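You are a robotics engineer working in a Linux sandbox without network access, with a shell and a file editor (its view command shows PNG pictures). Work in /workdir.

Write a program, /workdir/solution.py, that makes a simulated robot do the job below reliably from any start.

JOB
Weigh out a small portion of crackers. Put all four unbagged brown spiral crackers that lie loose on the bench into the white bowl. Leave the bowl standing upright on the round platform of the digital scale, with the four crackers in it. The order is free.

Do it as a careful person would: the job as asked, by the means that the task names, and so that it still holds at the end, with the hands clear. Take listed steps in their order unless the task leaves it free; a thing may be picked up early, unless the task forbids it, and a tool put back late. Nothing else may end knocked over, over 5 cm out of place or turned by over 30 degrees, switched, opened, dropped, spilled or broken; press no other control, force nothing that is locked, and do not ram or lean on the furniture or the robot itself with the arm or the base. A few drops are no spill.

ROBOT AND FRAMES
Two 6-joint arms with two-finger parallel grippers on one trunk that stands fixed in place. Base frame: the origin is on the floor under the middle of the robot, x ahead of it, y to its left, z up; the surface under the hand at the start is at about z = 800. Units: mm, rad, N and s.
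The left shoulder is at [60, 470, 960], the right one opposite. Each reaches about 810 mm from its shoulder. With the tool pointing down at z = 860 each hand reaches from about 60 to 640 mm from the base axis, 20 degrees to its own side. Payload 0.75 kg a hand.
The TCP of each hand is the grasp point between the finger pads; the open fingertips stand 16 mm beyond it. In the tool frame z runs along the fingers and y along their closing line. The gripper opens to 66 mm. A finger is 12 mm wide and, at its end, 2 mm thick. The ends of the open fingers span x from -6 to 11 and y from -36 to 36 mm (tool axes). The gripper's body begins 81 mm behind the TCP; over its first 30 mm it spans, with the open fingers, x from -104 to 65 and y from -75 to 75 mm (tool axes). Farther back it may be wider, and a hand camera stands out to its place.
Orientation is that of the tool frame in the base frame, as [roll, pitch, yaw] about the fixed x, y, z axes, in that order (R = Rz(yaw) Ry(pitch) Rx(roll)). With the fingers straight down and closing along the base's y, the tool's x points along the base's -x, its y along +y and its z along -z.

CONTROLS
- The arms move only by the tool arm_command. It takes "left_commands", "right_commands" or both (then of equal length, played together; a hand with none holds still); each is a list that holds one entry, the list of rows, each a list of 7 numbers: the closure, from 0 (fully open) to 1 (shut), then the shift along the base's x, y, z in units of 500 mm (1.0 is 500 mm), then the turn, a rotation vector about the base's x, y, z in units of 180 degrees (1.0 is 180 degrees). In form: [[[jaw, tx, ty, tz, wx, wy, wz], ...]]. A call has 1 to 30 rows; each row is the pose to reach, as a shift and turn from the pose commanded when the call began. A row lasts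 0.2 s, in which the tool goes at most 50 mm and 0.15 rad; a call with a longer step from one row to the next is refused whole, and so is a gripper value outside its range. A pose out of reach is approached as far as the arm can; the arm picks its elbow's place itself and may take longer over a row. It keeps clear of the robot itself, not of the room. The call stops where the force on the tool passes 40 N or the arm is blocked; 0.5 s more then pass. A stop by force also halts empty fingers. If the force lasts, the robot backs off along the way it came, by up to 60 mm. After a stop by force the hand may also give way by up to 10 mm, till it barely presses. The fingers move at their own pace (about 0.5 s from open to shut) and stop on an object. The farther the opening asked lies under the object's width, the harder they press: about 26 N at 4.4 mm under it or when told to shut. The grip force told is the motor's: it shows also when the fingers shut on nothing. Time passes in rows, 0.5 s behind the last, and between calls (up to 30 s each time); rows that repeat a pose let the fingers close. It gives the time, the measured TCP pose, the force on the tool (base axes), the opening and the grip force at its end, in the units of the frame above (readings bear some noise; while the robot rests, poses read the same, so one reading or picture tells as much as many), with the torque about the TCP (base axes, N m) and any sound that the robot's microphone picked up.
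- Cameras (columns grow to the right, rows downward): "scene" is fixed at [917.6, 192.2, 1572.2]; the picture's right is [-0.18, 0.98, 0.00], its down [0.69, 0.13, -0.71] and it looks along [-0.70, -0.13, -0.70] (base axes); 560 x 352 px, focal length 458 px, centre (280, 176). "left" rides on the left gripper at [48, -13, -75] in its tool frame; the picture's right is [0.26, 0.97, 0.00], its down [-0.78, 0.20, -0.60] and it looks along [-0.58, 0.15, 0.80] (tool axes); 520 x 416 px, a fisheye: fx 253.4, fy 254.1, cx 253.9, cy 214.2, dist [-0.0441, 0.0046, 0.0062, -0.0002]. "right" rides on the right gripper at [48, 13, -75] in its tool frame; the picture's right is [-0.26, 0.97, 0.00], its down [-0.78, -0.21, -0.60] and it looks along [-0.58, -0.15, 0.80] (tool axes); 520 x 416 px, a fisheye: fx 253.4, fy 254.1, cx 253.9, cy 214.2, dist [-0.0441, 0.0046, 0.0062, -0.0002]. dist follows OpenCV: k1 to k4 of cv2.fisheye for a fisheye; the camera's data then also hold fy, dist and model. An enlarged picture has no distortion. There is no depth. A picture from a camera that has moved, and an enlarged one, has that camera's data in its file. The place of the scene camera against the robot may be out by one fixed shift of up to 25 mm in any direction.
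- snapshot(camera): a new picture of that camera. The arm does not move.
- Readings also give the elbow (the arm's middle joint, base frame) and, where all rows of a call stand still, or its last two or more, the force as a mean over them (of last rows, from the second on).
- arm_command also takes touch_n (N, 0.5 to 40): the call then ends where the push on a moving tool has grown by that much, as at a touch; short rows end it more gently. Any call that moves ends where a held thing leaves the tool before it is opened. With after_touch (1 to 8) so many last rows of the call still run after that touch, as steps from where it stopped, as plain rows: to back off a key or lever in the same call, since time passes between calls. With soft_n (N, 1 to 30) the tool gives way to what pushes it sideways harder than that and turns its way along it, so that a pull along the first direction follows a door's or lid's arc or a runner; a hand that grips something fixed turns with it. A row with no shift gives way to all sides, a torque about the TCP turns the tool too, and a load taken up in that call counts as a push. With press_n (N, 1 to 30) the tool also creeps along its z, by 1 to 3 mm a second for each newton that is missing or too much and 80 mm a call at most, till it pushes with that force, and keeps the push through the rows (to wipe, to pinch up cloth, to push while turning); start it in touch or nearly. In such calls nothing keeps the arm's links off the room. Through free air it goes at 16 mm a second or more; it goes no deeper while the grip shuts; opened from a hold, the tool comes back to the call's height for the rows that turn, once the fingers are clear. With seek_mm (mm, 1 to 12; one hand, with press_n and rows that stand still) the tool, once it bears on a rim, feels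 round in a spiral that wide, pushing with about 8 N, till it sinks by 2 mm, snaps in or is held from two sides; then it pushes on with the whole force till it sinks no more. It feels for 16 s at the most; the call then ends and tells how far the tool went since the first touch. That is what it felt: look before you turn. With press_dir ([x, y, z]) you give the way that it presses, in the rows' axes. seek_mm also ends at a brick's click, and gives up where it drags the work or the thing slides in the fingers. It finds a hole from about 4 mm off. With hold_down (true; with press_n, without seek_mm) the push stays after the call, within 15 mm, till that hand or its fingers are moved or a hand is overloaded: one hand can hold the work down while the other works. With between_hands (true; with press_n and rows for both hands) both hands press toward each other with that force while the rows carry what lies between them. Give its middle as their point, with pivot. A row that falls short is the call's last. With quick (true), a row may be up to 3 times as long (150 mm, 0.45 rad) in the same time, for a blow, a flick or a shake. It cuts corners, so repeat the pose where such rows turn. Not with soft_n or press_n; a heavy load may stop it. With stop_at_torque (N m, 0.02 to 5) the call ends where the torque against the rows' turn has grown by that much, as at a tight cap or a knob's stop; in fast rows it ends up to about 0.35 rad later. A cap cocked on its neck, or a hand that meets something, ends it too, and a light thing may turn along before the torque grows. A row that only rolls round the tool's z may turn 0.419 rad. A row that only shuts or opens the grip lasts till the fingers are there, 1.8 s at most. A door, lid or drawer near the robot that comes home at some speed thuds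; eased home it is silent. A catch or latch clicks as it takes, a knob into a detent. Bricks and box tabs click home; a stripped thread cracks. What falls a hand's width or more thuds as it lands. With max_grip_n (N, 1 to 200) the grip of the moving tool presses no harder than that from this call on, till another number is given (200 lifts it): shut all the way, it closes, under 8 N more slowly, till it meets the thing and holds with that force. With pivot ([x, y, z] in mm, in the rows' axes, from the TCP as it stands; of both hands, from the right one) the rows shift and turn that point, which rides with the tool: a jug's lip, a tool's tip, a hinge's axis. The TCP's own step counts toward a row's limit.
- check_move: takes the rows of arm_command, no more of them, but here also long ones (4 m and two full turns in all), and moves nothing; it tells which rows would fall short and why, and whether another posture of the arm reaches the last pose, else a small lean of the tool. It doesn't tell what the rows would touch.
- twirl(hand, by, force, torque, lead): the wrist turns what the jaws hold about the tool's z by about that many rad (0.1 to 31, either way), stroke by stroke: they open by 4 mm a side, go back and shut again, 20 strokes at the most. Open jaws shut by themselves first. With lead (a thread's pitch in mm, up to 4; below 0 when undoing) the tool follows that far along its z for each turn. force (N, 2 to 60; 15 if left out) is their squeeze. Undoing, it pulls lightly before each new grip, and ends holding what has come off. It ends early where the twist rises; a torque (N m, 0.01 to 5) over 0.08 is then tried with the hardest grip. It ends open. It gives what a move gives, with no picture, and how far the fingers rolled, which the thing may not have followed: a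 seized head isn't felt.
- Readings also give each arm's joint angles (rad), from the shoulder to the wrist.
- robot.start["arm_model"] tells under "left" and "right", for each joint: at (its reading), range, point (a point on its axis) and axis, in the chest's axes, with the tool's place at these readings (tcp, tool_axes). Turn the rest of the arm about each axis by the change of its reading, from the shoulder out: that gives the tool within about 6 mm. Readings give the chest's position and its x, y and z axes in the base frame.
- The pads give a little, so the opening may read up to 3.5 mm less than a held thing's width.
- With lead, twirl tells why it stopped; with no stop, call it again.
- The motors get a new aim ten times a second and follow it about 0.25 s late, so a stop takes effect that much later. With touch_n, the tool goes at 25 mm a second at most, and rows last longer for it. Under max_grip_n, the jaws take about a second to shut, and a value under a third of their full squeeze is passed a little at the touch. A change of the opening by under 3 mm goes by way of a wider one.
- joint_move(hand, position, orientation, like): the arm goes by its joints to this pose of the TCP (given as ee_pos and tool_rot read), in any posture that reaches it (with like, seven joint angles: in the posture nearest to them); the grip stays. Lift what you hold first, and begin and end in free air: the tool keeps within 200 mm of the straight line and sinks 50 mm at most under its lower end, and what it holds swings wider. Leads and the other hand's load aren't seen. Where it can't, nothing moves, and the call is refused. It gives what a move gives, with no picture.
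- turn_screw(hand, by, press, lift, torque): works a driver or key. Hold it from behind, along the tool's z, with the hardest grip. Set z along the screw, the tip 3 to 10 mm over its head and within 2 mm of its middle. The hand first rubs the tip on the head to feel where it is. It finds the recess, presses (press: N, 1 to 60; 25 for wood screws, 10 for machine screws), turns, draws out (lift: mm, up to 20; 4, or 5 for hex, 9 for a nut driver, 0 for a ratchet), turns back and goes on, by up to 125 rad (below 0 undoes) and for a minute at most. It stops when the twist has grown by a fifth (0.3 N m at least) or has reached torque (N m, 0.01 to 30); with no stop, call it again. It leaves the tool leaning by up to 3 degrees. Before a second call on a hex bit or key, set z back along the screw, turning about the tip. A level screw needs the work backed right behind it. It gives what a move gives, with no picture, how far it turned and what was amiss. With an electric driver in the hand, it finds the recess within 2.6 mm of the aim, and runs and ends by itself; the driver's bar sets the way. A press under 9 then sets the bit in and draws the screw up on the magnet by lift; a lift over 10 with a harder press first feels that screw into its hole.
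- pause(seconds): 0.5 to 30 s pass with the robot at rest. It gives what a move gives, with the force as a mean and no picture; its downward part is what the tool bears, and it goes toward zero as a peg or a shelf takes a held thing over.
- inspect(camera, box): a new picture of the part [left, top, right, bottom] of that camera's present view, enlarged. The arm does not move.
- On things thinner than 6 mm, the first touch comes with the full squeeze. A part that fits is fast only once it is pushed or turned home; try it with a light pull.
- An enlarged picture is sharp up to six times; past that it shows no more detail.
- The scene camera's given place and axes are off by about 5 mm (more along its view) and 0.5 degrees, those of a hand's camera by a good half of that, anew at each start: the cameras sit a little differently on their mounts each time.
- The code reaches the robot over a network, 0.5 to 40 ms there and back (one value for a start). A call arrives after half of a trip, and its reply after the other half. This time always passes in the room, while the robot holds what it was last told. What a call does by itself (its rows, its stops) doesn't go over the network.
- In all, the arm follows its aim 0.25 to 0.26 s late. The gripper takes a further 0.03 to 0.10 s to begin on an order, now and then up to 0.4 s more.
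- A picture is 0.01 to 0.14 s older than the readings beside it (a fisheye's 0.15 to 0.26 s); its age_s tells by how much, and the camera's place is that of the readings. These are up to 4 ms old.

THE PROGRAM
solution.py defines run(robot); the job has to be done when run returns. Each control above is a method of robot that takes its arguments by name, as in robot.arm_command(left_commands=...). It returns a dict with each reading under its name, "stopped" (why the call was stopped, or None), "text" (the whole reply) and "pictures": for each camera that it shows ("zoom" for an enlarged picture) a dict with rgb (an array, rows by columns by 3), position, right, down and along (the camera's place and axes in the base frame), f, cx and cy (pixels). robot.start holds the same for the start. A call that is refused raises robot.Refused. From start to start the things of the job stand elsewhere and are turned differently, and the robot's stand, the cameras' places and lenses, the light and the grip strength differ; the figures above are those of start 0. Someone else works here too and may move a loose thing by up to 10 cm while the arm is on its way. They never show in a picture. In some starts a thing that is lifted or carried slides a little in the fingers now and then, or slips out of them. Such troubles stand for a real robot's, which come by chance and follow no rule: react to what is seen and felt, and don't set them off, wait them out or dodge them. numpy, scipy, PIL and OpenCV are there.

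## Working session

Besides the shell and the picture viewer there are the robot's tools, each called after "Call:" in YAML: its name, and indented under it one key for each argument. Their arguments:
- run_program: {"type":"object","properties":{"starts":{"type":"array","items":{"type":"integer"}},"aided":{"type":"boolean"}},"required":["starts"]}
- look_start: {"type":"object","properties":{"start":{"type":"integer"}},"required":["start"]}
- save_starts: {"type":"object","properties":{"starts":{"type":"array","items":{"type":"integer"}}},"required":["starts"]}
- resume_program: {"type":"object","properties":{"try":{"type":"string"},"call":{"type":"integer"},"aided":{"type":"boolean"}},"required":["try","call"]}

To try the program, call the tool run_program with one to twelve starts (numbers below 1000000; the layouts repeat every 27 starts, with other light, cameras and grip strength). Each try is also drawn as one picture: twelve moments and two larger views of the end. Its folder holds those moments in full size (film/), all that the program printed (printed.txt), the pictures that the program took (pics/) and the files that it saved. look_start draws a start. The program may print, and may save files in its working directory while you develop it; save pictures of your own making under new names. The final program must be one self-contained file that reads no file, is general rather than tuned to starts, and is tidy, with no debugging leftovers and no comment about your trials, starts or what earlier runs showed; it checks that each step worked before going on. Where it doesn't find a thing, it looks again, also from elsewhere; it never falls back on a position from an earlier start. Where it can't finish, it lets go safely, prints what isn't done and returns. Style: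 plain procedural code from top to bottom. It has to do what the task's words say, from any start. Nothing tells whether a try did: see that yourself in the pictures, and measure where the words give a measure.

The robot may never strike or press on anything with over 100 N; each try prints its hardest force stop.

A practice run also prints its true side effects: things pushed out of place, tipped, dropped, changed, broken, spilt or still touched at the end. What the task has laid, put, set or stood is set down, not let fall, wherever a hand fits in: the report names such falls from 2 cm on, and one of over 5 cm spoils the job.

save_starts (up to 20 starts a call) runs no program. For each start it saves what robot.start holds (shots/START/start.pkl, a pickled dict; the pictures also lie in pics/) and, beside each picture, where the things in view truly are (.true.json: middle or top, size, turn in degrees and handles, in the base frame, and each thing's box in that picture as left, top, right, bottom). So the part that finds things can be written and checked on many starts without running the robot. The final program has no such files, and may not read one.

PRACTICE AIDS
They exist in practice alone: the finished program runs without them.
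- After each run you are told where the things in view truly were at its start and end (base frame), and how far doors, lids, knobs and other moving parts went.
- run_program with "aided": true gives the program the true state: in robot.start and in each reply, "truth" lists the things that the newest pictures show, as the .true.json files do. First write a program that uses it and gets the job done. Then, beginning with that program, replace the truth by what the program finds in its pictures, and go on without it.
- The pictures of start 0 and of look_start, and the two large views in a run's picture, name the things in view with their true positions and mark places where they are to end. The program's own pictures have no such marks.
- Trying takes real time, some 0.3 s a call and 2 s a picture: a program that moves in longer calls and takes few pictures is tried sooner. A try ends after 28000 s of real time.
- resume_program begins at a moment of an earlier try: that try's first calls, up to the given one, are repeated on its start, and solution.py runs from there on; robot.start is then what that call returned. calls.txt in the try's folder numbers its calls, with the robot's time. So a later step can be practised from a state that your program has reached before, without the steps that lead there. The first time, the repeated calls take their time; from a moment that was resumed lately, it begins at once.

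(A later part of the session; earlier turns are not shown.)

```bash
cd /workdir/runs/005_start0; ls . pics film | head -120; cut -c1-220 printed.txt | head -150
```

```text
.:
calls.txt
film
film.png
log.pkl
pics
printed.txt
solution.py

film:
00_0s.png
01_12s.png
02_38s.png
03_56s.png
04_73s.png
05_94s.png
06_119s.png
07_141s.png
08_168s.png
09_200s.png
10_242s.png
11_270s.png

pics:
000_left.json
000_left.png
000_right.json
000_right.png
000_scene.json
000_scene.png
001_scene.json
001_scene.png
004_left.json
004_left.png
006_left.json
006_left.png
009_left.json
009_left.png
011_left.json
011_left.png
013_right.json
013_right.png
016_right.json
016_right.png
018_right.json
018_right.png
020_right.json
020_right.png
024_right.json
024_right.png
028_right.json
028_right.png
030_right.json
030_right.png
049_right.json
049_right.png
052_right.json
052_right.png
055_right.json
055_right.png
068_right.json
068_right.png
078_right.json
078_right.png
082_right.json
082_right.png
085_right.json
085_right.png
088_right.json
088_right.png
107_right.json
107_right.png
111_right.json
111_right.png
113_right.json
113_right.png
130_right.json
130_right.png
139_right.json
139_right.png
143_left.json
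143_left.png
146_left.json
146_left.png
148_left.json
148_left.png
161_left.json
161_left.png
170_left.json
170_left.png
173_left.json
173_left.png
176_left.json
176_left.png
179_left.json
179_left.png
188_left.json
188_left.png
189_scene.json
189_scene.png
191_left.json
191_left.png
226_left.json
226_left.png
231_left.json
231_left.png
[0 t=0.0] survey False
      TRUTH [('spiral', [474, -95, 802], 0), ('weighi', [335, 4, 828], 0), ('spiral', [287, -144, 803], 0), ('spiral', [334, -285, 803], 0), ('spiral', [412, 405, 803], 0)]
      ring 67.5 0.82 [328.   -5.8 857. ]
      ring 58.5 0.73 [472.  158.4 836. ]
   things bowl [328.   -5.8 800. ] plat [472.  158.4 836. ] loose [ 281.2 -152.9  802.5] [ 325.1 -292.5  802.5] [401.9 392.7 802.5] [ 466.3 -105.2  802.5] [1383, 1529, 1573, 1457]
    .2 l true [ 315.7  160.4 1064.3] [ 0.6  0.5 -0. ] lag [-0.8  0.6 -0.7] [ 0.1  0.1 -0. ] F [-7.5  9.4 -7.4] gap 66.0 0.1
    .3 l true [ 262.1  168.3 1060.8] [ 0.9  0.5 -0. ] lag [ 2.1 -1.7 -4.2] [ 0.9  0.5 -0. ] F [  9.4 -13.    5.2] gap 66.0 0.1
  [4] look left err [0. 0. 0.] [0. 0. 0.] links 0 0
    .5 l true [ 398.7  189.4 1068. ] [ -0.5   0.4 -28.6] lag [-1.3 -0.6  3. ] [-0.5  0.4  0. ] F [-13.3  11.2  -8. ] gap 66.0 0.0
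  [6] look left err [ 1.2 -1.4 -0.1] [ 0.4 -0.  -0.6] links 25 0
    .7 l true [ 392.7  370.4 1062.6] [ 0.1  1.6 -0.8] lag [ 2.6 -0.9 -2.5] [-0.2  1.1 -0.5] F [14.3 -4.7  5.4] gap 66.0 0.1
  [8] look left err [ 2.9 -0.7 -0.6] [ 0.   2.2 -0.5] links 64 1
    .9 l true [ 252.   421.6 1083.3] [ -1.    0.4 -11.3] lag [ 1.7 -1.   3.5] [-0.9  0.2 -0. ] F [ 7.9 -4.5  5.5] gap 66.0 0.1
  [10] look left err [1.3 0.2 0.3] [0.2 2.8 1.1] links 88 2
    .11 r true [ 260.5 -168.3 1060.3] [-0.7  0.6  0.1] lag [ 0.5  1.7 -4.7] [-0.7  0.6  0.1] F [ 9.2 15.3  7. ] gap 66.0 0.1
  [12] look right err [-0.1 -2.3  2.5] [1.3 1.6 0.3] links 53 0
    .13 r true [ 397.3 -189.9 1068.7] [ 0.3  0.7 28.1] lag [-2.2 -0.3  3.9] [ 0.9  0.4 -0.2] F [-16.6 -12.8 -10. ] gap 66.0 0.1
  [14] look right err [-1.4 -3.1  2.5] [0.7 0.6 1.1] links 61 3
    .15 r true [ 393.1 -372.6 1062.3] [-0.4  2.2  0.6] lag [ 2.2 -0.2 -2.6] [0.4 1.3 0.4] F [16.8  5.3  6.3] gap 66.0 0.1
  [16] look right err [-2.5 -1.8  2.3] [ 2.7 -0.3 -0.6] links 67 4
    .17 r true [ 253.  -424.7 1086.4] [ 1.   0.7 11. ] lag [ 2.4 -0.9  6. ] [ 1.   0.5 -0.1] F [10.9  3.8  6.7] gap 66.0 0.1
  [18] look right err [-2.4 -1.2  1.8] [ 5.1 -3.8  1. ] links 106 2
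      ring 67.5 0.81 [333.3  -0.2 857. ]
      ring 67.5 0.34 [419.7 146.7 893. ]
      ring 58.5 0.91 [480.6 168.8 836. ]
   things bowl [333.3  -0.2 800. ] plat [480.6 168.8 836. ] loose [ 281.2 -152.9  802.5] [ 325.1 -292.5  802.5] [401.9 392.7 802.5] [ 466.3 -105.2  802.5] []
      ring 67.5 0.91 [332.7  -0.7 857. ]
      ring 58.5 0.88 [479.  167.4 836. ]
   things bowl [332.7  -0.7 800. ] plat [479.  167.4 836. ] loose [404.8 401.9 802.5] [ 281.2 -152.9  802.5] [ 325.1 -292.5  802.5] [ 466.3 -105.2  802.5] [1527]
      ring 67.5 0.30 [465.3 216.1 893. ]
      ring 58.5 0.72 [479.2 165.8 836. ]
   things bowl [332.7  -0.7 800. ] plat [479.2 165.8 836. ] loose [404.6 401.9 802.5] [ 281.2 -152.9  802.5] [ 325.1 -292.5  802.5] [ 466.3 -105.2  802.5] [1512]
      ring 67.5 0.41 [339.9  -1.2 857. ]
   things bowl [332.7  -0.7 800. ] plat [479.2 165.8 836. ] loose [404.7 402.2 802.5] [ 281.2 -152.9  802.5] [ 325.1 -292.5  802.5] [ 466.3 -105.2  802.5] [1446]
      ring 67.5 0.74 [333.9   2.5 857. ]
   things bowl [333.9   2.5 800. ] plat [479.2 165.8 836. ] loose [ 285.9 -145.2  802.5] [ 330.5 -285.2  802.5] [470.8 -96.9 802.5] [404.7 402.2 802.5] [1393, 1594, 1486]
      ring 67.5 0.83 [333.2   3.7 857. ]
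   things bowl [333.2   3.7 800. ] plat [479.2 165.8 836. ] loose [ 285.4 -145.1  802.5] [ 330.8 -285.3  802.5] [470.5 -96.4 802.5] [404.7 402.2 802.5] [1399, 1624, 1535]
   things bowl [333.2   3.7 800. ] plat [479.2 165.8 836. ] loose [ 330.7 -285.1  802.5] [470.7 -96.5 802.5] [ 285.4 -145.1  802.5] [404.7 402.2 802.5] [1618, 1504]
   things bowl [333.2   3.7 800. ] plat [479.2 165.8 836. ] loose [ 286.1 -145.4  802.5] [ 330.7 -285.1  802.5] [470.7 -96.5 802.5] [404.7 402.2 802.5] [1316]
   jar [ 470.  -473.6  972. ]
    .19 l true [ 250.5  420.4 1084.4] [ -0.8   0.5 -11.3] lag [0.3 0.4 4.3] [-0.8  0.6  0.2] F [ 8.7 -1.   7.4] gap 66.0 0.1
[19 t=19.4] pick_cracker right [ 330.7 -285.1  802.5]
    .20 r true [ 323.3 -286.6  981.2] [ 1.5 -0.1 35.3] lag [-5.7 -6.3  3.8] [ 0.8  0.8 -0.4] F [-10.7  -7.4  -2.5] gap 66.0 0.0
  [21] look right err [-1.5 -2.6  3. ] [2.4 0.1 0.4] links 119 6
   things bowl [333.2   3.7 800. ] plat [479.2 165.8 836. ] loose [ 332.4 -284.8  802.5] [472.6 -96.6 802.5] [ 287.5 -145.2  802.5] [404.7 402.2 802.5] [1668, 1525, 1262]
   cracker [ 332.4 -284.8  802.5] 1668
   grasp [ 332.3 -284.7  816.4] [-0.5 -4.6 -5.9] 0.6
    .22 r true [ 325.2 -283.9  905.2] [ 1.4 -5.1 -4.9] lag [-0.5 -1.9  8.7] [ 1.3 -0.6  0.2] F [ 2.7 -0.1  6.8] gap 66.0 0.1
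    .23 r true [ 327.8 -283.4  872.3] [-0.4 -4.7 -5.9] lag [-0.5 -1.6  9.8] [ 1.2 -0.8 -0. ] F [2.3 0.2 7.8] gap 66.0 0.1
  [24] look right err [-1.  -1.8  4.4] [2.2 3.  1.2] links 133 4
   cracker [ 331.8 -284.7  802.5] 1784
    .25 r true [ 329.5 -284.   841.1] [-0.5 -4.5 -5.9] lag [-0.3 -2.   9.6] [ 0.9 -0.9 -0.3] F [3.7 1.3 7.2] gap 66.0 0.1
  [26] look right err [-0.6 -2.7  4.8] [1.2 3.4 1.6] links 111 5
   cracker [ 332.6 -284.   802.5] 1938
    .27 r true [ 328.3 -286.2  827.4] [-0.8 -4.  -5.5] lag [-4.5 -4.1  6.8] [ 0.7 -0.3  0.1] F [-9.9 -5.   3.4] gap 66.0 0.1
    .28 r true [ 331.3 -283.7  823.2] [-0.6 -4.2 -5.7] lag [-5.6 -4.1  6.5] [0.5 0.1 0.4] F [-10.2  -7.2   3.9] gap 66.0 0.0
[28 t=30.4] touch_down right 804.43
    .29 r true [ 332.3 -283.7  822.4] [-0.6 -4.3 -5.7] lag [-4.6 -4.1  7.2] [ 0.5 -0.   0.3] F [-9.7 -5.5  4.4] gap 66.0 0.2
    .30 r true [ 333.3 -283.1  820.9] [-0.5 -4.3 -5.8] lag [-3.5 -3.6  7.2] [ 0.6 -0.1  0.2] F [-6.5 -3.3  5. ] gap 66.0 0.1
    .31 r true [ 333.6 -282.8  819.5] [-0.4 -4.4 -5.8] lag [-3.2 -3.3  7.3] [ 0.7 -0.1  0.2] F [-5.4 -3.   5. ] gap 66.0 0.1
    .32 r true [ 334.4 -282.4  818. ] [-0.2 -4.4 -5.8] lag [-2.4 -2.9  7.3] [ 0.8 -0.2  0.2] F [-3.8 -2.7  6. ] gap 66.0 0.0
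    .33 r true [ 334.5 -282.2  817.9] [-0.2 -4.5 -5.8] lag [-2.3 -2.8  8.7] [ 0.8 -0.3  0.2] F [-5.6 -3.6  9.9] gap 65.8 0.1
    .34 r true [ 335.5 -280.4  817.8] [ 0.  -4.9 -5.7] lag [-1.2 -1.1  8.6] [ 1.  -0.7  0.3] F [-3.1 -0.8  6.9] gap 44.4 12.3
    .35 r true [ 322.8 -290.8  908.3] [-1.5 -3.7 -6.7] lag [-5.1 -5.4 -4.6] [-0.4  1.  -0.1] F [  0.1   0.2 -10.7] gap 44.4 12.4
[35 t=40.5] lay_in_bowl right 0.08
   release right [334.4   4.1 830.9] [-1.3  4.4 17.1] 1.0
TROUBLE stopped in row 5 (right hand): the held thing left the tool; the commanded pose is now the measured one
    .37 r true [ 324.7 -257.   914.2] [-1.2 -3.8 -4. ] lag [ 0.  -3.4  0.3] [-0.2 -0.3 -0.1] F [ 9.8  7.9 -2.1] gap 65.6 0.1
    .38 r true [ 320.2 -260.8  978.9] [-1.9 -3.7 -4.7] lag [-0.7 -4.7 -5. ] [-0.4  0.2 -0. ] F [  0.7  -0.1 -10.1] gap 65.6 0.0
    .39 l true [ 248.8  421.1 1083.3] [ -0.6   0.1 -11.4] lag [-1.2  1.1  3.3] [-0.6  0.1  0. ] F [-3.5  1.9 -4.7] gap 66.0 0.2
[39 t=45.9] pick_cracker right [ 287.5 -145.2  802.5]
    .40 r true [ 284.9 -151.2  982.8] [ 1.7  0.3 53.9] lag [-0.2 -6.6  5.3] [ 1.4  0.4 -0.7] F [ -8.9 -12.7  -4.5] gap 65.6 0.1
      TRUTH [('spiral', [330, -264, 803], 0)]
  [41] look right err [-0.5 -3.   2.8] [ 0.8  3.6 -0.2] links 150 8
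      ring 67.5 0.63 [334.6   5.  857. ]
      ring 58.5 0.47 [481.9 170.2 836. ]
   things bowl [334.6   5.  800. ] plat [479.2 165.8 836. ] loose [ 286.9 -143.5  802.5] [ 327.8 -262.2  802.5] [472.6 -96.6 802.5] [404.7 402.2 802.5] [1479, 1638]
   cracker [ 286.9 -143.5  802.5] 1479
   grasp [ 286.9 -142.5  816. ] [ 0.   0.  -2.1] 0.3
    .42 r true [ 287.3 -144.8  906.7] [ 1.8 -1.1 -1.2] lag [ 1.8 -2.8 10.4] [ 1.  -1.5 -0.2] F [1.7 1.2 7.4] gap 65.6 0.0
    .43 r true [ 286.4 -142.   870.7] [ 0.2 -0.1 -2. ] lag [ 1.6 -2.4 10.2] [ 1.1 -1.7 -0.2] F [1.4 1.2 6.2] gap 65.6 0.1
  [44] look right err [ 0.1 -2.2  4. ] [0.8 3.9 0.3] links 98 4
   cracker [ 286.8 -144.4  802.5] 1538
    .45 r true [ 287.  -143.2  841.8] [-0.   0.2 -2.1] lag [ 2.2 -2.3 11. ] [ 1.  -1.7 -0.5] F [1.6 2.5 6.7] gap 65.6 0.0
  [46] look right err [ 0.2 -1.9  4.1] [-0.3  3.9 -0.4] links 125 4
   cracker [ 287.  -143.5  802.5] 1650
    .47 r true [ 286.4 -142.6  829.4] [-0.   0.4 -2.1] lag [ 1.8 -2.5 10.4] [ 0.9 -1.4 -0.5] F [2.5 2.2 6.8] gap 65.6 0.2
    .48 r true [ 286.3 -141.9  824. ] [ 0.2  0.1 -1.9] lag [ 1.1 -2.  11.3] [ 1.  -1.4 -0.4] F [2.2 1.7 6.2] gap 65.6 0.0
[48 t=58.4] touch_down right 804.0
    .49 r true [ 286.2 -142.4  822.6] [ 0.2 -0.  -1.9] lag [ 1.  -2.5 11.4] [ 1.  -1.5 -0.4] F [2.3 2.5 6.2] gap 65.6 0.2
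    .50 r true [ 285.8 -142.7  819.8] [ 0.2  0.1 -1.9] lag [ 0.7 -2.8 10.1] [ 1.  -1.4 -0.4] F [1.6 0.7 6.2] gap 65.6 0.0
    .51 r true [ 286.1 -142.6  817.7] [ 0.2  0.1 -1.9] lag [ 1.  -2.8  9.5] [ 1.  -1.4 -0.4] F [0.8 0.  5.7] gap 65.6 0.1
    .52 r true [ 285.7 -142.5  817.1] [ 0.2  0.1 -1.9] lag [ 0.6 -2.6 10.5] [ 1.  -1.4 -0.4] F [ 0.3 -0.4  7.8] gap 65.3 0.1
    .53 r true [ 285.7 -142.3  817.1] [ 0.2  0.1 -1.9] lag [ 0.7 -2.5 11.9] [ 1.  -1.4 -0.4] F [-0.6 -1.4 10.7] gap 65.1 0.1
    .54 r true [ 285.9 -138.8  816.7] [ 0.8 -0.4 -1.9] lag [ 1.   0.9 11.5] [ 1.6 -1.9 -0.5] F [0.6 2.2 8.4] gap 34.1 12.3
    .55 r true [ 286.8 -147.6  903.6] [-1.2 -0.7 -3. ] lag [-2.  -4.9 -9.5] [-0.8  0.  -0.3] F [-0.2 -1.4 -9. ] gap 34.1 12.0
[55 t=69.1] lay_in_bowl right -0.0
   release right [334.6   5.  827. ] [-0.   0.  31.3] 0.3
    .56 r true [329.8   0.8 918.5] [ 0.8 -1.2 29.7] lag [-0.2 -6.   3.5] [ 1.3 -0.6 -0.5] F [-13.8 -21.2  -2.9] gap 34.1 12.7
      TRUTH [('spiral', [325, -3, 905], 1)]
  [57] look right err [-0.6 -3.1  2.6] [-4.   5.8 -2.1] links 125 4
      ring 67.5 0.86 [332.8   5.3 857. ]
    .58 r true [331.3   5.8 887.5] [-0.3  0.4 31.6] lag [-1.4 -5.2  4.3] [ 1.  -0.1 -0.4] F [-14.  -23.   -2.5] gap 34.1 13.1
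    .59 r true [333.3   8.3 856.3] [ 0.6 -0.1 31.8] lag [-0.7 -2.2  8.4] [ 1.5 -0.3 -0.1] F [2.9 5.4 6.1] gap 33.9 12.8
    .60 r true [332.8   3.5 824.3] [-0.1  0.1 31.6] lag [-0.8 -3.9  5.6] [ 1.4 -0.2  0. ] F [ -8.2 -12.4   2.5] gap 33.9 12.5
    .61 r true [332.8   3.4 824. ] [-0.1  0.1 31.5] lag [-0.7 -4.   5.3] [ 1.4 -0.2 -0.1] F [-6.2 -9.3  2.8] gap 44.0 0.1
    .62 r true [331.2  -0.5 904.9] [-1.5  0.8 30.6] lag [ -2.   -6.1 -21.8] [-1.3  1.  -0.1] F [-1.2 -0.7 -8. ] gap 44.0 0.1
    .63 r true [332.3   1.  909.5] [-0.8  0.4 30.4] lag [ -0.9  -4.7 -17.3] [-0.6  0.6 -0.3] F [11.3 18.8 -1.7] gap 66.0 0.0
    .64 r true [325.2 -11.3 981.1] [ 4.9 -1.  59.5] lag [  1.4   0.3 -14.1] [-0.1  1.7 -0.5] F [15.1 25.5  3.5] gap 66.0 0.0
      TRUTH [('spiral', [327, -1, 807], 0)]
  [65] look right err [-0.7 -3.7  1.7] [-4.3  7.1 -2.2] links 137 3
      ring 67.5 0.88 [332.5   5.1 857. ]
      ring 58.5 0.75 [479.8 170.2 836. ]
   things bowl [332.5   5.1 800. ] plat [479.8 170.2 836. ] loose [470.6 -94.8 802.5] [ 327.8 -262.2  802.5] [404.7 402.2 802.5] [1619]
   brown 1336
    .66 l true [ 248.8  420.1 1083.7] [ -0.5   0.8 -11.3] lag [-1.1  0.2  3.7] [-0.5  0.8  0.1] F [-0.9 -1.3  1.5] gap 66.0 0.0
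[66 t=84.9] pick_cracker right [ 327.8 -262.2  802.5]
    .67 r true [ 336.5 -266.4  979.9] [ 0.4  2.5 38.7] lag [ 1.5  1.2 -0.1] [ 1.2  1.2 -0.5] F [12.8 10.5  0.8] gap 66.0 0.1
  [68] look right err [-1.3 -2.5  3.4] [ 2.7  2.5 -0.6] links 257 10
   things bowl [332.5   5.1 800. ] plat [479.8 170.2 836. ] loose [ 328.6 -262.4  802.5] [471.2 -95.4 802.5] [404.7 402.2 802.5] [1650, 1519]
   cracker [ 328.6 -262.4  802.5] 1650
   grasp [ 328.6 -262.4  816. ] [  0.    0.  -13.9] 0.4
    .69 r true [ 329.6 -265.3  907.9] [  2.   -1.  -13.1] lag [ 1.4 -2.9 11.1] [ 0.9 -1.6 -0.1] F [1.4 0.4 7.1] gap 66.0 0.0
    .70 r true [ 328.5 -262.9  871.4] [  0.1  -0.3 -13.9] lag [ 1.6 -3.9 11.3] [ 0.8 -2.  -0.3] F [ 1.5 -0.6  6.5] gap 66.0 0.0
  [71] look right err [-0.3 -1.4  4.5] [ 2.3  2.8 -0.2] links 232 5
   cracker [ 327.3 -262.3  802.5] 1797
    .72 r true [ 327.  -260.7  840.2] [  0.2  -0.  -13.7] lag [ 1.9 -2.7 10.4] [ 0.7 -2.2 -0.3] F [3.7 2.  6.6] gap 66.0 0.1
  [73] look right err [-0.2 -1.9  4.6] [ 0.9  4.  -0.5] links 226 6
   cracker [ 327.8 -261.3  802.5] 1922
    .74 r true [ 324.9 -260.6  828.6] [ -0.3   0.6 -13.5] lag [-0.8 -2.   9.2] [ 0.5 -1.6 -0. ] F [-4.4 -3.2  5.3] gap 66.0 0.1
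    .75 r true [ 329.3 -259.8  824.6] [  0.6  -0.2 -13.9] lag [ 1.  -0.7 10.7] [ 1.  -1.9 -0.1] F [1.7 2.4 6. ] gap 66.0 0.1
[75 t=96.8] touch_down right 804.0
    .76 r true [ 329.2 -259.8  823.5] [  0.6  -0.2 -13.9] lag [ 0.9 -0.7 11.1] [ 1.  -1.9 -0.1] F [2.4 2.2 7.2] gap 66.0 0.0
    .77 r true [ 328.9 -260.1  822.5] [  0.5  -0.1 -13.9] lag [ 0.7 -1.  11.6] [ 0.9 -1.9 -0.1] F [2.4 2.2 6.8] gap 66.0 0.0
    .78 r true [ 328.8 -260.4  819.8] [  0.4  -0.  -13.9] lag [ 0.6 -1.4 10.4] [ 0.8 -1.8 -0.1] F [0.9 1.7 6.4] gap 66.0 0.0
    .79 r true [ 329.1 -260.3  819.1] [  0.4  -0.2 -14. ] lag [ 0.9 -1.3 11.2] [ 0.8 -1.9 -0.2] F [1.1 2.5 6.8] gap 66.0 0.1
    .80 r true [ 328.8 -260.7  817.8] [  0.5  -0.2 -14. ] lag [ 0.6 -1.7 11.4] [ 0.9 -1.9 -0.2] F [2.3 2.3 6.6] gap 66.0 0.1
    .81 r true [ 329.  -260.8  816.1] [  0.5  -0.2 -13.8] lag [ 0.8 -1.8 11.2] [ 0.9 -1.9  0. ] F [0.9 1.5 8.8] gap 65.8 0.2
    .82 r true [ 329.1 -260.5  816. ] [  0.6  -0.2 -13.7] lag [ 1.  -1.6 12.6] [ 1.  -1.9  0.1] F [-0.8  0.7 12.6] gap 65.3 0.1
    .83 r true [ 330.  -259.6  815.7] [  0.8  -0.4 -14. ] lag [ 1.9 -0.7 12.3] [ 1.1 -2.1 -0.3] F [-3.1 -0.4  8.9] gap 44.2 13.3
    .84 r true [ 327.7 -268.3  908.9] [ -1.2   0.  -14.7] lag [-2.4 -5.6 -4. ] [-0.6  0.4 -0.2] F [ -0.3  -0.4 -10.8] gap 44.4 12.2
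[84 t=109.4] lay_in_bowl right -0.0
   release right [333.8   5.1 832.9] [-0.2  4.6  2.9] 0.6
TROUBLE stopped in row 4 (right hand): the held thing left the tool; the commanded pose is now the measured one
    .86 r true [ 331.6 -238.   913.9] [ -0.6  -0.7 -13.1] lag [-0.3 -0.9 -0.2] [ 0.1 -0.1  0.1] F [12.7 10.9 -0.8] gap 65.6 0.1
    .87 r true [ 331.5 -239.7  979.6] [ -1.3  -0.5 -13.8] lag [-0.3 -2.3 -4.1] [-0.3  0.4 -0. ] F [ 0.4  0.  -9. ] gap 65.6 0.0
[87 t=113.5] pick_cracker right [471.2 -95.4 802.5]
    .88 r true [ 453.  -105.5  979.8] [ 4.8 -4.  41. ] lag [ 0.2 -2.9  3.9] [ 1.3  0.7 -0.1] F [-20.1 -18.   -7.6] gap 65.6 0.1
      TRUTH [('spiral', [213, -367, 3], 180)]
```

```bash
cd /workdir/runs/005_start0; cut -c1-220 printed.txt | sed -n '150,400p'; cat calls.txt | sed -n '30,45p'; cat ../../dev/mont.py ../../dev/common.py
```

```text
      TRUTH [('spiral', [213, -367, 3], 180)]
  [89] look right err [-1.9 -3.2  2.2] [-3.   7.2 -2.8] links 125 5
      ring 67.5 0.66 [334.    2.6 857. ]
   things bowl [334.    2.6 800. ] plat [479.8 170.2 836. ] loose [471.  -93.9 802.5] [404.7 402.2 802.5] [1590]
   cracker [471.  -93.9 802.5] 1590
   grasp [470.7 -93.3 816. ] [-0.   0.  25.3] 0.0
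    .90 r true [467.9 -95.1 900.2] [ 1.1  0.2 25.7] lag [-1.9 -2.1  4.8] [1.3 0.2 0.2] F [-19.1 -17.2  -1.6] gap 65.6 0.1
    .91 r true [473.2 -92.8 875.1] [ 0.7 -0.2 25.2] lag [ 0.9 -1.8  8.8] [ 2. -0.  0.] F [4.7 2.8 7.5] gap 65.6 0.1
  [92] look right err [-2.  -3.   2.6] [-2.7  6.4 -3.4] links 66 3
   cracker [470.6 -93.8 802.5] 1632
    .93 r true [470.5 -93.7 841.4] [-0.2 -0.1 25.5] lag [ 1.3 -2.2  9.1] [ 1.7 -0.1 -0.1] F [4.4 2.1 5.6] gap 65.6 0.1
  [94] look right err [-2.3 -3.3  2.7] [-2.7  6.3 -3.5] links 97 4
   cracker [470.4 -94.9 802.5] 1706
    .95 r true [468.7 -93.9 828.6] [-0.2 -0.1 25.5] lag [-0.1 -1.8  7.7] [ 1.5 -0.2 -0. ] F [0.  0.3 4. ] gap 65.6 0.0
    .96 r true [469.1 -93.7 823.8] [-0.2 -0.1 25.5] lag [-1.  -1.3  8.5] [ 1.2 -0.3  0.2] F [-1.1  0.2  5.4] gap 65.6 0.0
[96 t=124.8] touch_down right 804.0
    .97 r true [469.4 -93.6 823.2] [-0.2 -0.1 25.5] lag [-0.7 -1.1  9.4] [ 1.2 -0.3  0.2] F [2.5 2.5 5.3] gap 65.6 0.1
    .98 r true [469.6 -93.7 821.9] [-0.2 -0.1 25.5] lag [-0.6 -1.2  9.5] [ 1.2 -0.3  0.1] F [3.2 3.4 5.6] gap 65.6 0.0
    .99 r true [469.6 -93.7 820.5] [-0.2 -0.1 25.5] lag [-0.6 -1.2  9.6] [ 1.2 -0.3  0.1] F [2.6 2.8 5.2] gap 65.6 0.0
    .100 r true [469.9 -93.5 818.4] [-0.1 -0.1 25.5] lag [-0.2 -1.1  9. ] [ 1.3 -0.3  0.2] F [1.9 2.2 5.5] gap 65.6 0.0
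    .101 r true [469.4 -93.8 816.4] [-0.2 -0.1 25.4] lag [-0.7 -1.3  8.5] [ 1.2 -0.3  0.1] F [-1.7 -1.3  5.2] gap 65.6 0.0
    .102 r true [469.8 -93.4 815.8] [-0.2 -0.2 25.5] lag [-0.3 -1.   9.4] [ 1.3 -0.4  0.1] F [0.8 1.  5.2] gap 65.6 0.1
    .103 r true [470.  -93.5 814.5] [-0.1 -0.1 25.5] lag [-0.1 -1.1  9.6] [ 1.4 -0.3  0.1] F [6.2 5.4 7.9] gap 65.6 0.4
    .104 r true [470.1 -93.5 814.4] [-0.  -0.2 25.5] lag [ 0.  -1.1 11. ] [ 1.4 -0.4  0.1] F [1.2 1.6 9.5] gap 65.6 0.0
    .105 r true [474.6 -99.6 814.4] [-0.1 -0.2 25. ] lag [ 4.4 -7.2 11. ] [ 1.3 -0.4 -0.4] F [-2.3 -4.6 10.2] gap 39.6 12.0
    .106 r true [467.  -97.2 891.7] [-0.8  1.9 24.6] lag [ -3.4  -3.1 -20.8] [-0.6  2.   0.1] F [-1.7 -1.  -9.5] gap 39.4 12.2
[106 t=138.8] lay_in_bowl right -0.0
   release right [334.    2.6 831. ] [-0.   0.  31.2] 0.2
    .107 r true [334.6  -2.  905.2] [ 0.4  0.9 31.3] lag [  2.   -4.3 -16. ] [-0.6  1.5 -0.1] F [10.3 13.9 -1.7] gap 39.4 12.7
      TRUTH [('spiral', [339, -1, 893], 2)]
  [108] look right err [-1.4 -3.8  2.3] [-4.1  6.1 -3.7] links 97 4
      ring 67.5 0.85 [332.7   5.  857. ]
    .109 r true [331.6   6.1 904. ] [ 1.4 -0.6 31.5] lag [ 1.1 -3.3 -3.3] [0.7 0.8 0.1] F [ 8.7 12.   1.9] gap 39.4 12.9
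    .110 r true [331.5   6.6 867.3] [ 0.9 -0.7 31.6] lag [-0.  -1.6  7.9] [1.5 0.1 0.1] F [-7.2 -9.7  2.2] gap 39.4 12.9
    .111 r true [331.6   4.5 831.3] [-0.1 -0.1 31.6] lag [-1.1 -1.8  8.2] [1.5 0.  0.3] F [-5.1 -6.9  4.4] gap 39.4 13.5
    .112 r true [331.4   4.1 829.2] [-0.2  0.1 31.6] lag [-1.3 -2.2  6.1] [1.3 0.2 0.3] F [ -7.8 -11.7   2.3] gap 49.5 0.1
    .113 r true [331.9   1.5 909.8] [-1.3  1.2 30.6] lag [ -1.2  -3.9 -20.8] [-1.1  1.3  0.1] F [-2.4 -1.2 -9.1] gap 49.5 0.1
    .114 r true [332.5   1.8 911.7] [-1.   1.5 30.6] lag [ -0.6  -3.6 -18.8] [-0.8  1.6  0.1] F [-1.7 -1.5 -9.2] gap 66.0 0.0
    .115 r true [323.7 -11.2 980.6] [ 4.9 -0.3 60.1] lag [  0.8   0.2 -15.1] [-0.4  2.3 -0.1] F [16.  25.8  5.2] gap 66.0 0.1
      TRUTH [('spiral', [337, 6, 811], 7)]
  [116] look right err [-1.1 -3.7  2.2] [-4.1  6.9 -2. ] links 86 0
      ring 67.5 0.87 [332.4   4.5 857. ]
      ring 58.5 0.75 [478.3 168.8 836. ]
   things bowl [332.4   4.5 800. ] plat [478.3 168.8 836. ] loose [404.7 402.2 802.5] []
   brown 1944
    .117 r true [ 265.  -429.7 1091.9] [ 0.6  1.9 11.4] lag [4.8 0.  9. ] [ 1.8 -0.1  0. ] F [11.5  3.8  6.9] gap 66.0 0.2
[117 t=157.1] pick_cracker left [404.7 402.2 802.5]
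    .118 l true [399.1 399.3 979.4] [ -0.5   1.2 -12.1] lag [-4.8 -0.2  1.3] [-0.5  1.1 -0.1] F [-12.1   0.8  -2.9] gap 66.0 0.0
  [119] look left err [ 2.   0.  -0.9] [-1.1  0.1  0.1] links 192 3
   things bowl [332.4   4.5 800. ] plat [478.3 168.8 836. ] loose [405.4 404.1 802.5] [1585]
   cracker [405.4 404.1 802.5] 1585
   grasp [405.9 405.3 816. ] [  0.    0.  -22.3] 0.0
    .120 l true [405.3 404.8 901.9] [ -0.8   0.7 -22.6] lag [-0.1  0.4  5.9] [-0.6  0.5  0.2] F [ 1.3 -1.1  5.3] gap 66.0 0.0
    .121 l true [405.  406.  869.8] [ -0.2  -0.2 -22.7] lag [-1.   1.5  4.6] [-0.6  0.4  0.1] F [2.  0.  6.1] gap 66.0 0.1
  [122] look left err [ 1.1  0.5 -1.3] [-2.1 -1.5 -0.6] links 126 4
   cracker [405.  403.7 802.5] 1657
    .123 l true [405.4 404.5 840.9] [ -0.3   0.2 -22.3] lag [-1.   1.5  4.5] [-0.8  0.6  0.1] F [2.2 1.7 5.9] gap 66.0 0.1
  [124] look left err [ 1.1  1.2 -1.3] [-2.  -1.7 -1. ] links 160 5
   cracker [405.  405.  802.5] 1714
    .125 l true [406.  405.3 831. ] [  0.    0.1 -22.4] lag [-0.5  0.8  5.5] [-0.7  0.7  0. ] F [2.9 1.1 6.5] gap 66.0 0.2
    .126 l true [404.8 405.1 822.2] [ -0.    0.1 -22.3] lag [-1.1 -0.1  4.8] [-0.6  0.7 -0. ] F [ 2.7 -0.5  6.1] gap 66.0 0.2
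[126 t=167.1] touch_down left 804.0
    .127 l true [404.4 405.1 820.5] [ -0.    0.1 -22.4] lag [-1.5 -0.1  4.6] [-0.6  0.7 -0. ] F [ 2.6 -0.6  6.1] gap 66.0 0.2
    .128 l true [404.1 405.2 818.8] [ -0.    0.2 -22.4] lag [-1.8  0.   4.4] [-0.6  0.8 -0. ] F [ 1.8 -0.9  5.9] gap 66.0 0.0
    .129 l true [404.5 405.3 817.3] [ -0.    0.1 -22.4] lag [-1.4  0.1  4.4] [-0.6  0.7 -0. ] F [ 2.2 -0.6  5.8] gap 66.0 0.0
    .130 l true [404.6 405.4 815.9] [ -0.    0.1 -22.4] lag [-1.3  0.3  4.5] [-0.6  0.7 -0. ] F [ 1.8 -0.6  5.8] gap 66.0 0.1
    .131 l true [404.7 405.4 815.7] [ -0.    0.1 -22.6] lag [-1.2  0.3  5.8] [-0.6  0.7 -0.3] F [ 0.6  0.4 10.6] gap 66.0 0.1
    .132 l true [402.6 399.1 814.8] [ -0.6   0.1 -22.3] lag [-3.2 -6.   5. ] [-1.1  0.7  0.1] F [-0.8 -5.5 12.6] gap 38.5 12.7
    .133 l true [400.3 408.7 903.4] [  0.4   2.1 -21.9] lag [ -5.9   0.9 -10.3] [-0.2  2.4  0. ] F [-0.7 -0.9 -7.9] gap 38.5 12.0
[133 t=177.8] lay_in_bowl left -0.0
   release left [332.4   4.5 835. ] [  0.   0. -31.] 0.1
    .134 l true [331.1   6.  921.8] [ -0.2  -2.2 -29.7] lag [-0.5  2.3 -2.3] [0.3 1.1 0.3] F [-11.5  20.3  -3.6] gap 38.5 12.0
      TRUTH [('spiral', [341, 4, 908], 2)]
  [135] look left err [ 1.  -2.4 -0.1] [-2.3 -1.2 -1.4] links 160 5
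      ring 67.5 0.67 [329.1   3.3 857. ]
    .136 l true [327.8   3.1 898.4] [ -0.4  -0.4 -31.2] lag [-1.6  1.9  1.3] [-0.1  0.6  0.2] F [ 0.6 -1.2  4.6] gap 38.5 11.8
    .137 l true [328.    2.5 861.2] [  0.1   0.1 -31.4] lag [-2.5  1.2  2.5] [-0.   0.6  0.1] F [ 1.5 -3.1  5.6] gap 38.5 12.5
    .138 l true [328.3   2.5 834.2] [ -0.    0.1 -31.3] lag [-3.   0.4  1.8] [ 0.   0.6 -0. ] F [ 1.7 -3.9  5.5] gap 38.5 12.0
    .139 l true [328.5   3.2 833.1] [  0.1   0.3 -31.3] lag [-2.8  1.   0.7] [ 0.1  0.8 -0. ] F [-2.4  2.7  3.8] gap 48.4 0.1
    .140 l true [327.5   5.7 911.9] [  2.3   1.5 -30.5] lag [ -2.2   2.4 -23.2] [ 2.3  1.7 -0.1] F [-0.6  1.8 -6.9] gap 48.4 0.1
    .141 l true [327.6   5.6 912.6] [  2.2   1.4 -30.1] lag [ -2.1   2.3 -22.5] [2.1 1.7 0.3] F [ 1.9 -3.2 -6.5] gap 65.6 0.0
    .142 l true [319.   18.9 976.5] [ -2.8  -0.5 -59.6] lag [ -0.6  -1.5 -18.8] [2.2 2.  0.4] F [  8.2 -14.6   0.3] gap 65.6 0.1
      TRUTH [('spiral', [338, 0, 816], 7)]
  [143] look left err [ 0.8 -1.6 -0.6] [ 0.8 -1.6 -0.6] links 149 0
      ring 67.5 0.91 [332.7   2.9 857. ]
      ring 58.5 0.90 [479.  171.1 836. ]
   things bowl [332.7   2.9 800. ] plat [479.  171.1 836. ] loose []
   brown 2416
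    .144 r true [ 253.7 -422.  1089.8] [ 1.4  0.3 11.5] lag [ 3.6 -2.   9.5] [ 1.3  0.4 -0. ] F [11.7  1.5  8.9] gap 66.0 0.0
    .145 l true [476.9 171.4 999.5] [  0.7   1.8 -35. ] lag [-2.3 -0.4 -2.5] [-0.1  1.2 -0. ] F [-20.   13.   -8.2] gap 65.6 0.0
  [146] look left err [ 1.7 -1.5  0.1] [ 1.1 -0.9 -1. ] links 112 0
      ring 58.5 0.88 [481.5 171.4 836. ]
[146 t=198.0] carry_bowl left [481.5 171.4 836. ]
    .147 l true [320.5  22.4 993.2] [ -4.2  -1.3 -59.9] lag [ -1.8   2.8 -12.3] [1.6 1.8 0.4] F [-3.5  8.1 -4.7] gap 65.6 0.1
  [148] look left err [ 1.1 -1.8  0.5] [ 4.1  1.8 -5.2] links 169 0
      ring 67.5 0.92 [336.2   8.3 857. ]
      ring 67.5 0.30 [429.8 166.3 893. ]
   carry left [314.4  70.1 850.7] [-10.8  -3.8  19.4] [447.  227.1 886.7] [-9.7 -6.  31.8] 1.2
    .149 l true [303.4  89.8 938.7] [-9.  -2.7 18.1] lag [ -1.9   0.9 -11.1] [1.4 1.2 0. ] F [  8.9 -14.1   0.3] gap 65.6 0.0
    .150 l true [308.3  84.2 929. ] [-12.   -4.4  19.2] lag [-2.9  2.2 -1.4] [ 0.3  0.4 -0.1] F [ 4.1 -6.3  3. ] gap 65.6 0.0
  [151] look left err [ 2.2 -2.4 -1.2] [ 3.2  2.8 -4.4] links 165 0
      ring 67.5 0.92 [334.5   9.  857. ]
    .152 l true [311.   87.4 928.2] [-11.3  -4.7  19. ] lag [-2.7  2.6 -1.7] [0.5 0.4 0.2] F [ 1.5 -2.4  1.5] gap 29.7 0.0
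    .153 l true [312.   77.  888.3] [-11.5  -3.8  19.3] lag [-0.3  2.3  1.9] [-0.1  0.1  0.3] F [ 0.5 -0.4  5.2] gap 29.7 0.1
    .154 l true [312.1  71.6 864. ] [-11.2  -4.   19.3] lag [0.3 1.1 3.4] [-0.4 -0.1  0.3] F [ 0.9 -2.1  4.8] gap 29.7 0.0
    .155 l true [311.8  71.  850.4] [-10.6  -3.7  19.3] lag [-0.3  1.3  3.1] [-0.2 -0.   0.2] F [ 1.5 -1.9  5.6] gap 29.7 0.0
    .156 l true [311.4  71.  849.6] [-10.8  -3.4  19.5] lag [-0.7  1.3  2.4] [-0.4  0.2  0.4] F [-0.3  1.3  6.1] gap 2.6 26.3
    .157 l true [309.9  76.1 884.6] [-8.9 -2.8 20. ] lag [ -3.8   5.  -18.2] [1.7 1.3 0.3] F [-0.1  0.1 -8.7] gap 2.2 26.0
    .158 l true [313.   70.1 903.1] [-10.8  -3.8  19.5] lag [ -3.6   4.5 -17.7] [1.7 1.3 0.3] F [ 2.9 -5.3 -6.4] gap 2.2 25.6
      TRUTH [('spiral', [312, -4, 859], 8), ('weighi', [322, 4, 877], 3), ('spiral', [324, -14, 855], 3), ('spiral', [315, 14, 862], 10)]
  [159] look left err [ 2.2 -2.4 -1.3] [ 2.9  2.8 -4.5] links 165 0
    .161 l true [443.9 225.  915.2] [-10.9  -5.   31.9] lag [-4.   1.8 -5.3] [0.2 1.  0.2] F [-5.3  1.3 -1.4] gap 2.2 26.0
      TRUTH [('spiral', [459, 151, 872], 8), ('weighi', [468, 162, 890], 2), ('spiral', [472, 143, 868], 2), ('spiral', [458, 170, 875], 10)]
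  [162] look left err [ 2.6 -1.  -1.2] [ 0.3  3.3 -4.4] links 165 0
    .163 l true [450.9 226.  903.7] [-10.4  -7.1  31.8] lag [-0.1  1.   1.6] [-0.4 -0.1  0.4] F [ 1.8 -0.5  4.3] gap 2.2 26.0
    .164 l true [446.4 228.2 894.3] [-9.9 -6.  31.7] lag [-0.6  2.   2.1] [-0.5 -0.   0.3] F [ 2.5 -1.   5.5] gap 2.2 26.1
[164 t=224.2] touch_down left 876.68
    .165 l true [445.9 228.3 893.1] [-9.7 -6.  31.6] lag [-1.1  2.1  2.4] [-0.4 -0.1  0.2] F [ 2.5 -0.5  5.5] gap 2.2 25.9
    .166 l true [445.7 228.3 891.6] [-9.8 -5.8 31.5] lag [-1.3  2.1  2.4] [-0.5  0.1  0.2] F [-1.4  1.3  4.9] gap 2.2 26.3
    .167 l true [446.2 227.8 891. ] [-9.9 -6.  31.4] lag [-0.7  1.7  3.3] [-0.5 -0.1  0.1] F [-0.9  1.2  5.6] gap 2.2 26.4
    .168 l true [446.5 227.6 890.7] [-9.9 -6.  31.4] lag [-0.4  1.5  4.5] [-0.5 -0.1  0.1] F [1.1 0.3 6.5] gap 2.2 26.2
    .169 l true [447.  227.7 890.1] [-10.   -6.2  31.5] lag [0.1 1.6 5.4] [-0.6 -0.3  0.1] F [ 1.6 -0.6  7. ] gap 2.2 25.7
    .170 l true [446.9 227.2 888.9] [-10.   -6.2  31.5] lag [-0.   1.1  5.8] [-0.6 -0.3  0.1] F [-0.6  0.8  7.6] gap 2.2 26.1
    .171 l true [447.1 227.1 888.4] [-10.1  -6.2  31.5] lag [0.2 1.  6.8] [-0.7 -0.4  0.2] F [ 2.7 -0.2  9.4] gap 2.2 26.3
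    .172 l true [447.4 226.9 887.8] [-10.1  -6.3  31.5] lag [0.5 0.9 7.7] [-0.7 -0.5  0.2] F [2.  0.4 9.7] gap 2.2 26.2
    .173 l true [447.5 227.  886.5] [-10.1  -6.4  31.7] lag [0.6 1.  7.9] [-0.7 -0.6  0.4] F [ 4.2 -0.9 11.2] gap 2.4 25.8
    .174 l true [447.5 226.8 886.3] [-10.3  -6.5  31.7] lag [0.7 0.8 9.2] [-0.9 -0.6  0.4] F [ 3.6 -0.8 11.4] gap 2.4 26.0
    .175 l true [447.7 226.7 886.1] [-10.3  -6.6  31.7] lag [ 0.9  0.7 10.5] [-0.9 -0.8  0.4] F [ 2.7 -0.2 12.7] gap 2.4 26.4
    .176 l true [448.1 226.2 886.1] [-10.4  -6.7  31.7] lag [ 1.3  0.2 12. ] [-1.  -0.8  0.4] F [ 1.4  0.2 13.3] gap 2.4 26.1
    .177 l true [449.  226.2 885.7] [-10.5  -6.9  31.7] lag [ 2.2  0.3 13.1] [-1.1 -1.   0.4] F [ 0.9  1.  14.6] gap 2.4 26.3
    .178 l true [449.4 226.2 885.1] [-10.5  -7.   31.7] lag [ 2.7  0.3 14. ] [-1.1 -1.2  0.4] F [ 3.1  0.  16.6] gap 2.4 25.7
    .179 l true [449.7 226.1 884.8] [-10.6  -7.1  31.7] lag [ 3.   0.2 15.2] [-1.1 -1.3  0.4] F [-1.4  2.8 16.8] gap 2.4 26.3
    .180 l true [449.9 226.1 884.5] [-10.6  -7.3  31.5] lag [ 3.2  0.2 16.4] [-1.2 -1.5  0.3] F [ 0.3  1.5 18.3] gap 2.4 25.7
    .181 l true [450.2 225.8 884.2] [-10.8  -7.3  31.5] lag [ 3.5 -0.  17.6] [-1.4 -1.5  0.3] F [ 1.2  1.7 18.9] gap 2.6 25.9
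    .182 l true [450.8 225.6 882.5] [-10.8  -7.5  31.6] lag [ 4.1 -0.2 17.4] [-1.4 -1.7  0.4] F [ 0.8  1.3 19.5] gap 3.1 26.1
    .183 l true [450.9 225.9 880.5] [-10.9  -7.4  31.7] lag [ 4.2  0.1 16.9] [-1.5 -1.6  0.5] F [-2.1  3.4 18.1] gap 3.7 26.2
    .184 l true [451.3 225.5 880.1] [-11.   -7.5  31.7] lag [ 4.7 -0.3 18. ] [-1.5 -1.7  0.5] F [ 2.7  0.7 20.3] gap 3.7 25.4
    .185 l true [451.5 224.8 879.8] [-11.2  -7.5  31.7] lag [ 4.9 -1.  19.3] [-1.7 -1.8  0.4] F [ 1.2  1.6 20.4] gap 3.7 26.5
    .186 l true [451.7 224.5 879.5] [-11.2  -7.7  31.8] lag [ 5.1 -1.2 20.5] [-1.7 -2.   0.5] F [-1.1  2.7 20.6] gap 4.0 26.2
    .187 l true [452.  224.3 878.4] [-11.3  -7.8  31.8] lag [ 5.5 -1.4 20.9] [-1.8 -2.1  0.5] F [ 0.4  2.1 21.3] gap 4.4 26.4
    .188 l true [452.4 223.9 878. ] [-11.4  -7.9  31.7] lag [ 5.9 -1.7 22. ] [-1.9 -2.2  0.5] F [ 0.7  1.8 22.2] gap 4.4 26.4
    .189 l true [452.9 223.6 877.9] [-11.4  -8.   31.7] lag [ 6.4 -2.  23.4] [-1.9 -2.2  0.5] F [-2.   2.9 21.7] gap 4.4 25.8
    .190 l true [453.4 223.2 877.7] [-11.6  -8.2  31.7] lag [ 6.9 -2.4 24.7] [-2.1 -2.5  0.5] F [-1.   2.2 24.3] gap 4.4 25.9
    .191 l true [453.6 223.  877.2] [-11.7  -8.3  31.6] lag [ 7.1 -2.6 25.7] [-2.1 -2.6  0.5] F [-0.5  2.3 24.4] gap 4.6 26.2
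    .192 l true [453.6 222.9 876.9] [-11.7  -8.3  31.7] lag [ 7.1 -2.7 26.9] [-2.2 -2.6  0.5] F [-2.2  3.7 24.9] gap 4.8 26.5
    .193 l true [453.6 222.7 875.8] [-11.7  -8.4  31.7] lag [ 7.2 -2.8 27.3] [-2.2 -2.8  0.5] F [-0.1  2.3 24.9] gap 5.3 25.9
      TRUTH [('spiral', [468, 141, 856], 26), ('weighi', [475, 156, 872], 17), ('spiral', [481, 132, 857], 17), ('spiral', [467, 161, 853], 28)]
  [194] look left err [ 2.4 -0.8 -1.5] [-0.4  2.5 -4.5] links 165 0
    .195 l true [446.  226.8 852.8] [-10.1  -5.8  31.6] lag [-0.3  1.1  4.2] [-0.6 -0.1  0.5] F [1.9 0.2 8.5] gap 30.6 0.1
    .196 l true [436.9 242.5 950.7] [-8.5 -4.5 32.4] lag [ -3.2   0.8 -14.8] [ 0.8  2.  -0. ] F [-0.7 -0.6 -8.4] gap 30.6 0.1
    .197 l true [437.1 242.7 952.7] [-8.8 -4.6 32.6] lag [ -3.    1.1 -12.8] [0.5 1.9 0.2] F [ 4.6 -3.4 -4.8] gap 66.0 0.1
    .198 l true [ 481.3  171.8 1020.1] [ -0.8   0.7 -33.3] lag [-0.8  1.9 -2.1] [-0.2  1.1  0.4] F [-19.5  14.9  -9.4] gap 66.0 0.1
      TRUTH [('spiral', [462, 177, 848], 15), ('weighi', [468, 165, 864], 0), ('spiral', [459, 172, 842], 0), ('spiral', [440, 197, 864], 98)]
  [199] look left err [ 1.8 -1.3  0.5] [ 1.1  3.2 -3.1] links 232 0
      ring 67.5 0.51 [479.  160.8 857. ]
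      ring 67.5 0.77 [466.2 170.  893. ]
    .200 l true [ 253.   421.6 1085.1] [ -0.1   2.3 -11.5] lag [ 2.6 -0.8  1.7] [-0.5  1.1  0.2] F [ 9.8 -4.1  5.6] gap 66.0 0.2
cpu 17
                                                                                                                                                                                                                            
30 32.6 s arm_command
31 33.8 s arm_command
32 34.9 s arm_command
33 36.0 s arm_command
34 38.2 s arm_command
35 40.5 s arm_command
36 42.0 s arm_command
37 43.5 s arm_command
38 44.9 s arm_command
39 45.9 s arm_command
40 49.0 s arm_command
41 49.1 s snapshot
42 52.4 s arm_command
43 53.7 s arm_command
44 53.8 s snapshot
45 55.5 s arm_command
import sys,cv2,numpy as np
def mont(ims,cols=3,size=(520,416),names=None):
    out=[]
    for k,im in enumerate(ims):
        if im.ndim==2: im=cv2.cvtColor(im,cv2.COLOR_GRAY2BGR)
        s=min(size[0]/im.shape[1],size[1]/im.shape[0])
        im=cv2.resize(im,None,fx=s,fy=s,interpolation=cv2.INTER_AREA if s<1 else cv2.INTER_CUBIC)[:size[1],:size[0]]
        c=np.zeros((size[1],size[0],3),np.uint8); c[:im.shape[0],:im.shape[1]]=im
        if names: cv2.putText(c,str(names[k]),(3,14),0,.45,(0,255,255),1)
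        out.append(c)
    while len(out)%cols: out.append(np.zeros_like(out[0]))
    return np.vstack([np.hstack(out[i:i+cols]) for i in range(0,len(out),cols)])
if __name__=='__main__':
    f=sys.argv[2:]
    cv2.imwrite('/tmp/m.png',mont([cv2.imread(x) for x in f],int(sys.argv[1]),names=[x.split('/')[-1] for x in f]))
import pickle, json, numpy as np, cv2
def load(s):
    return pickle.load(open(f'/workdir/shots/{s}/start.pkl','rb'))
def truth(s):
    out=[];seen=set()
    for c in ('scene','right','left'):
        for t in json.load(open(f'/workdir/shots/{s}/pics/000_{c}.true.json'))['things']:
            k=(t['name'],tuple(t['centre']))
            if k not in seen: seen.add(k); out.append(t)
    return out
```

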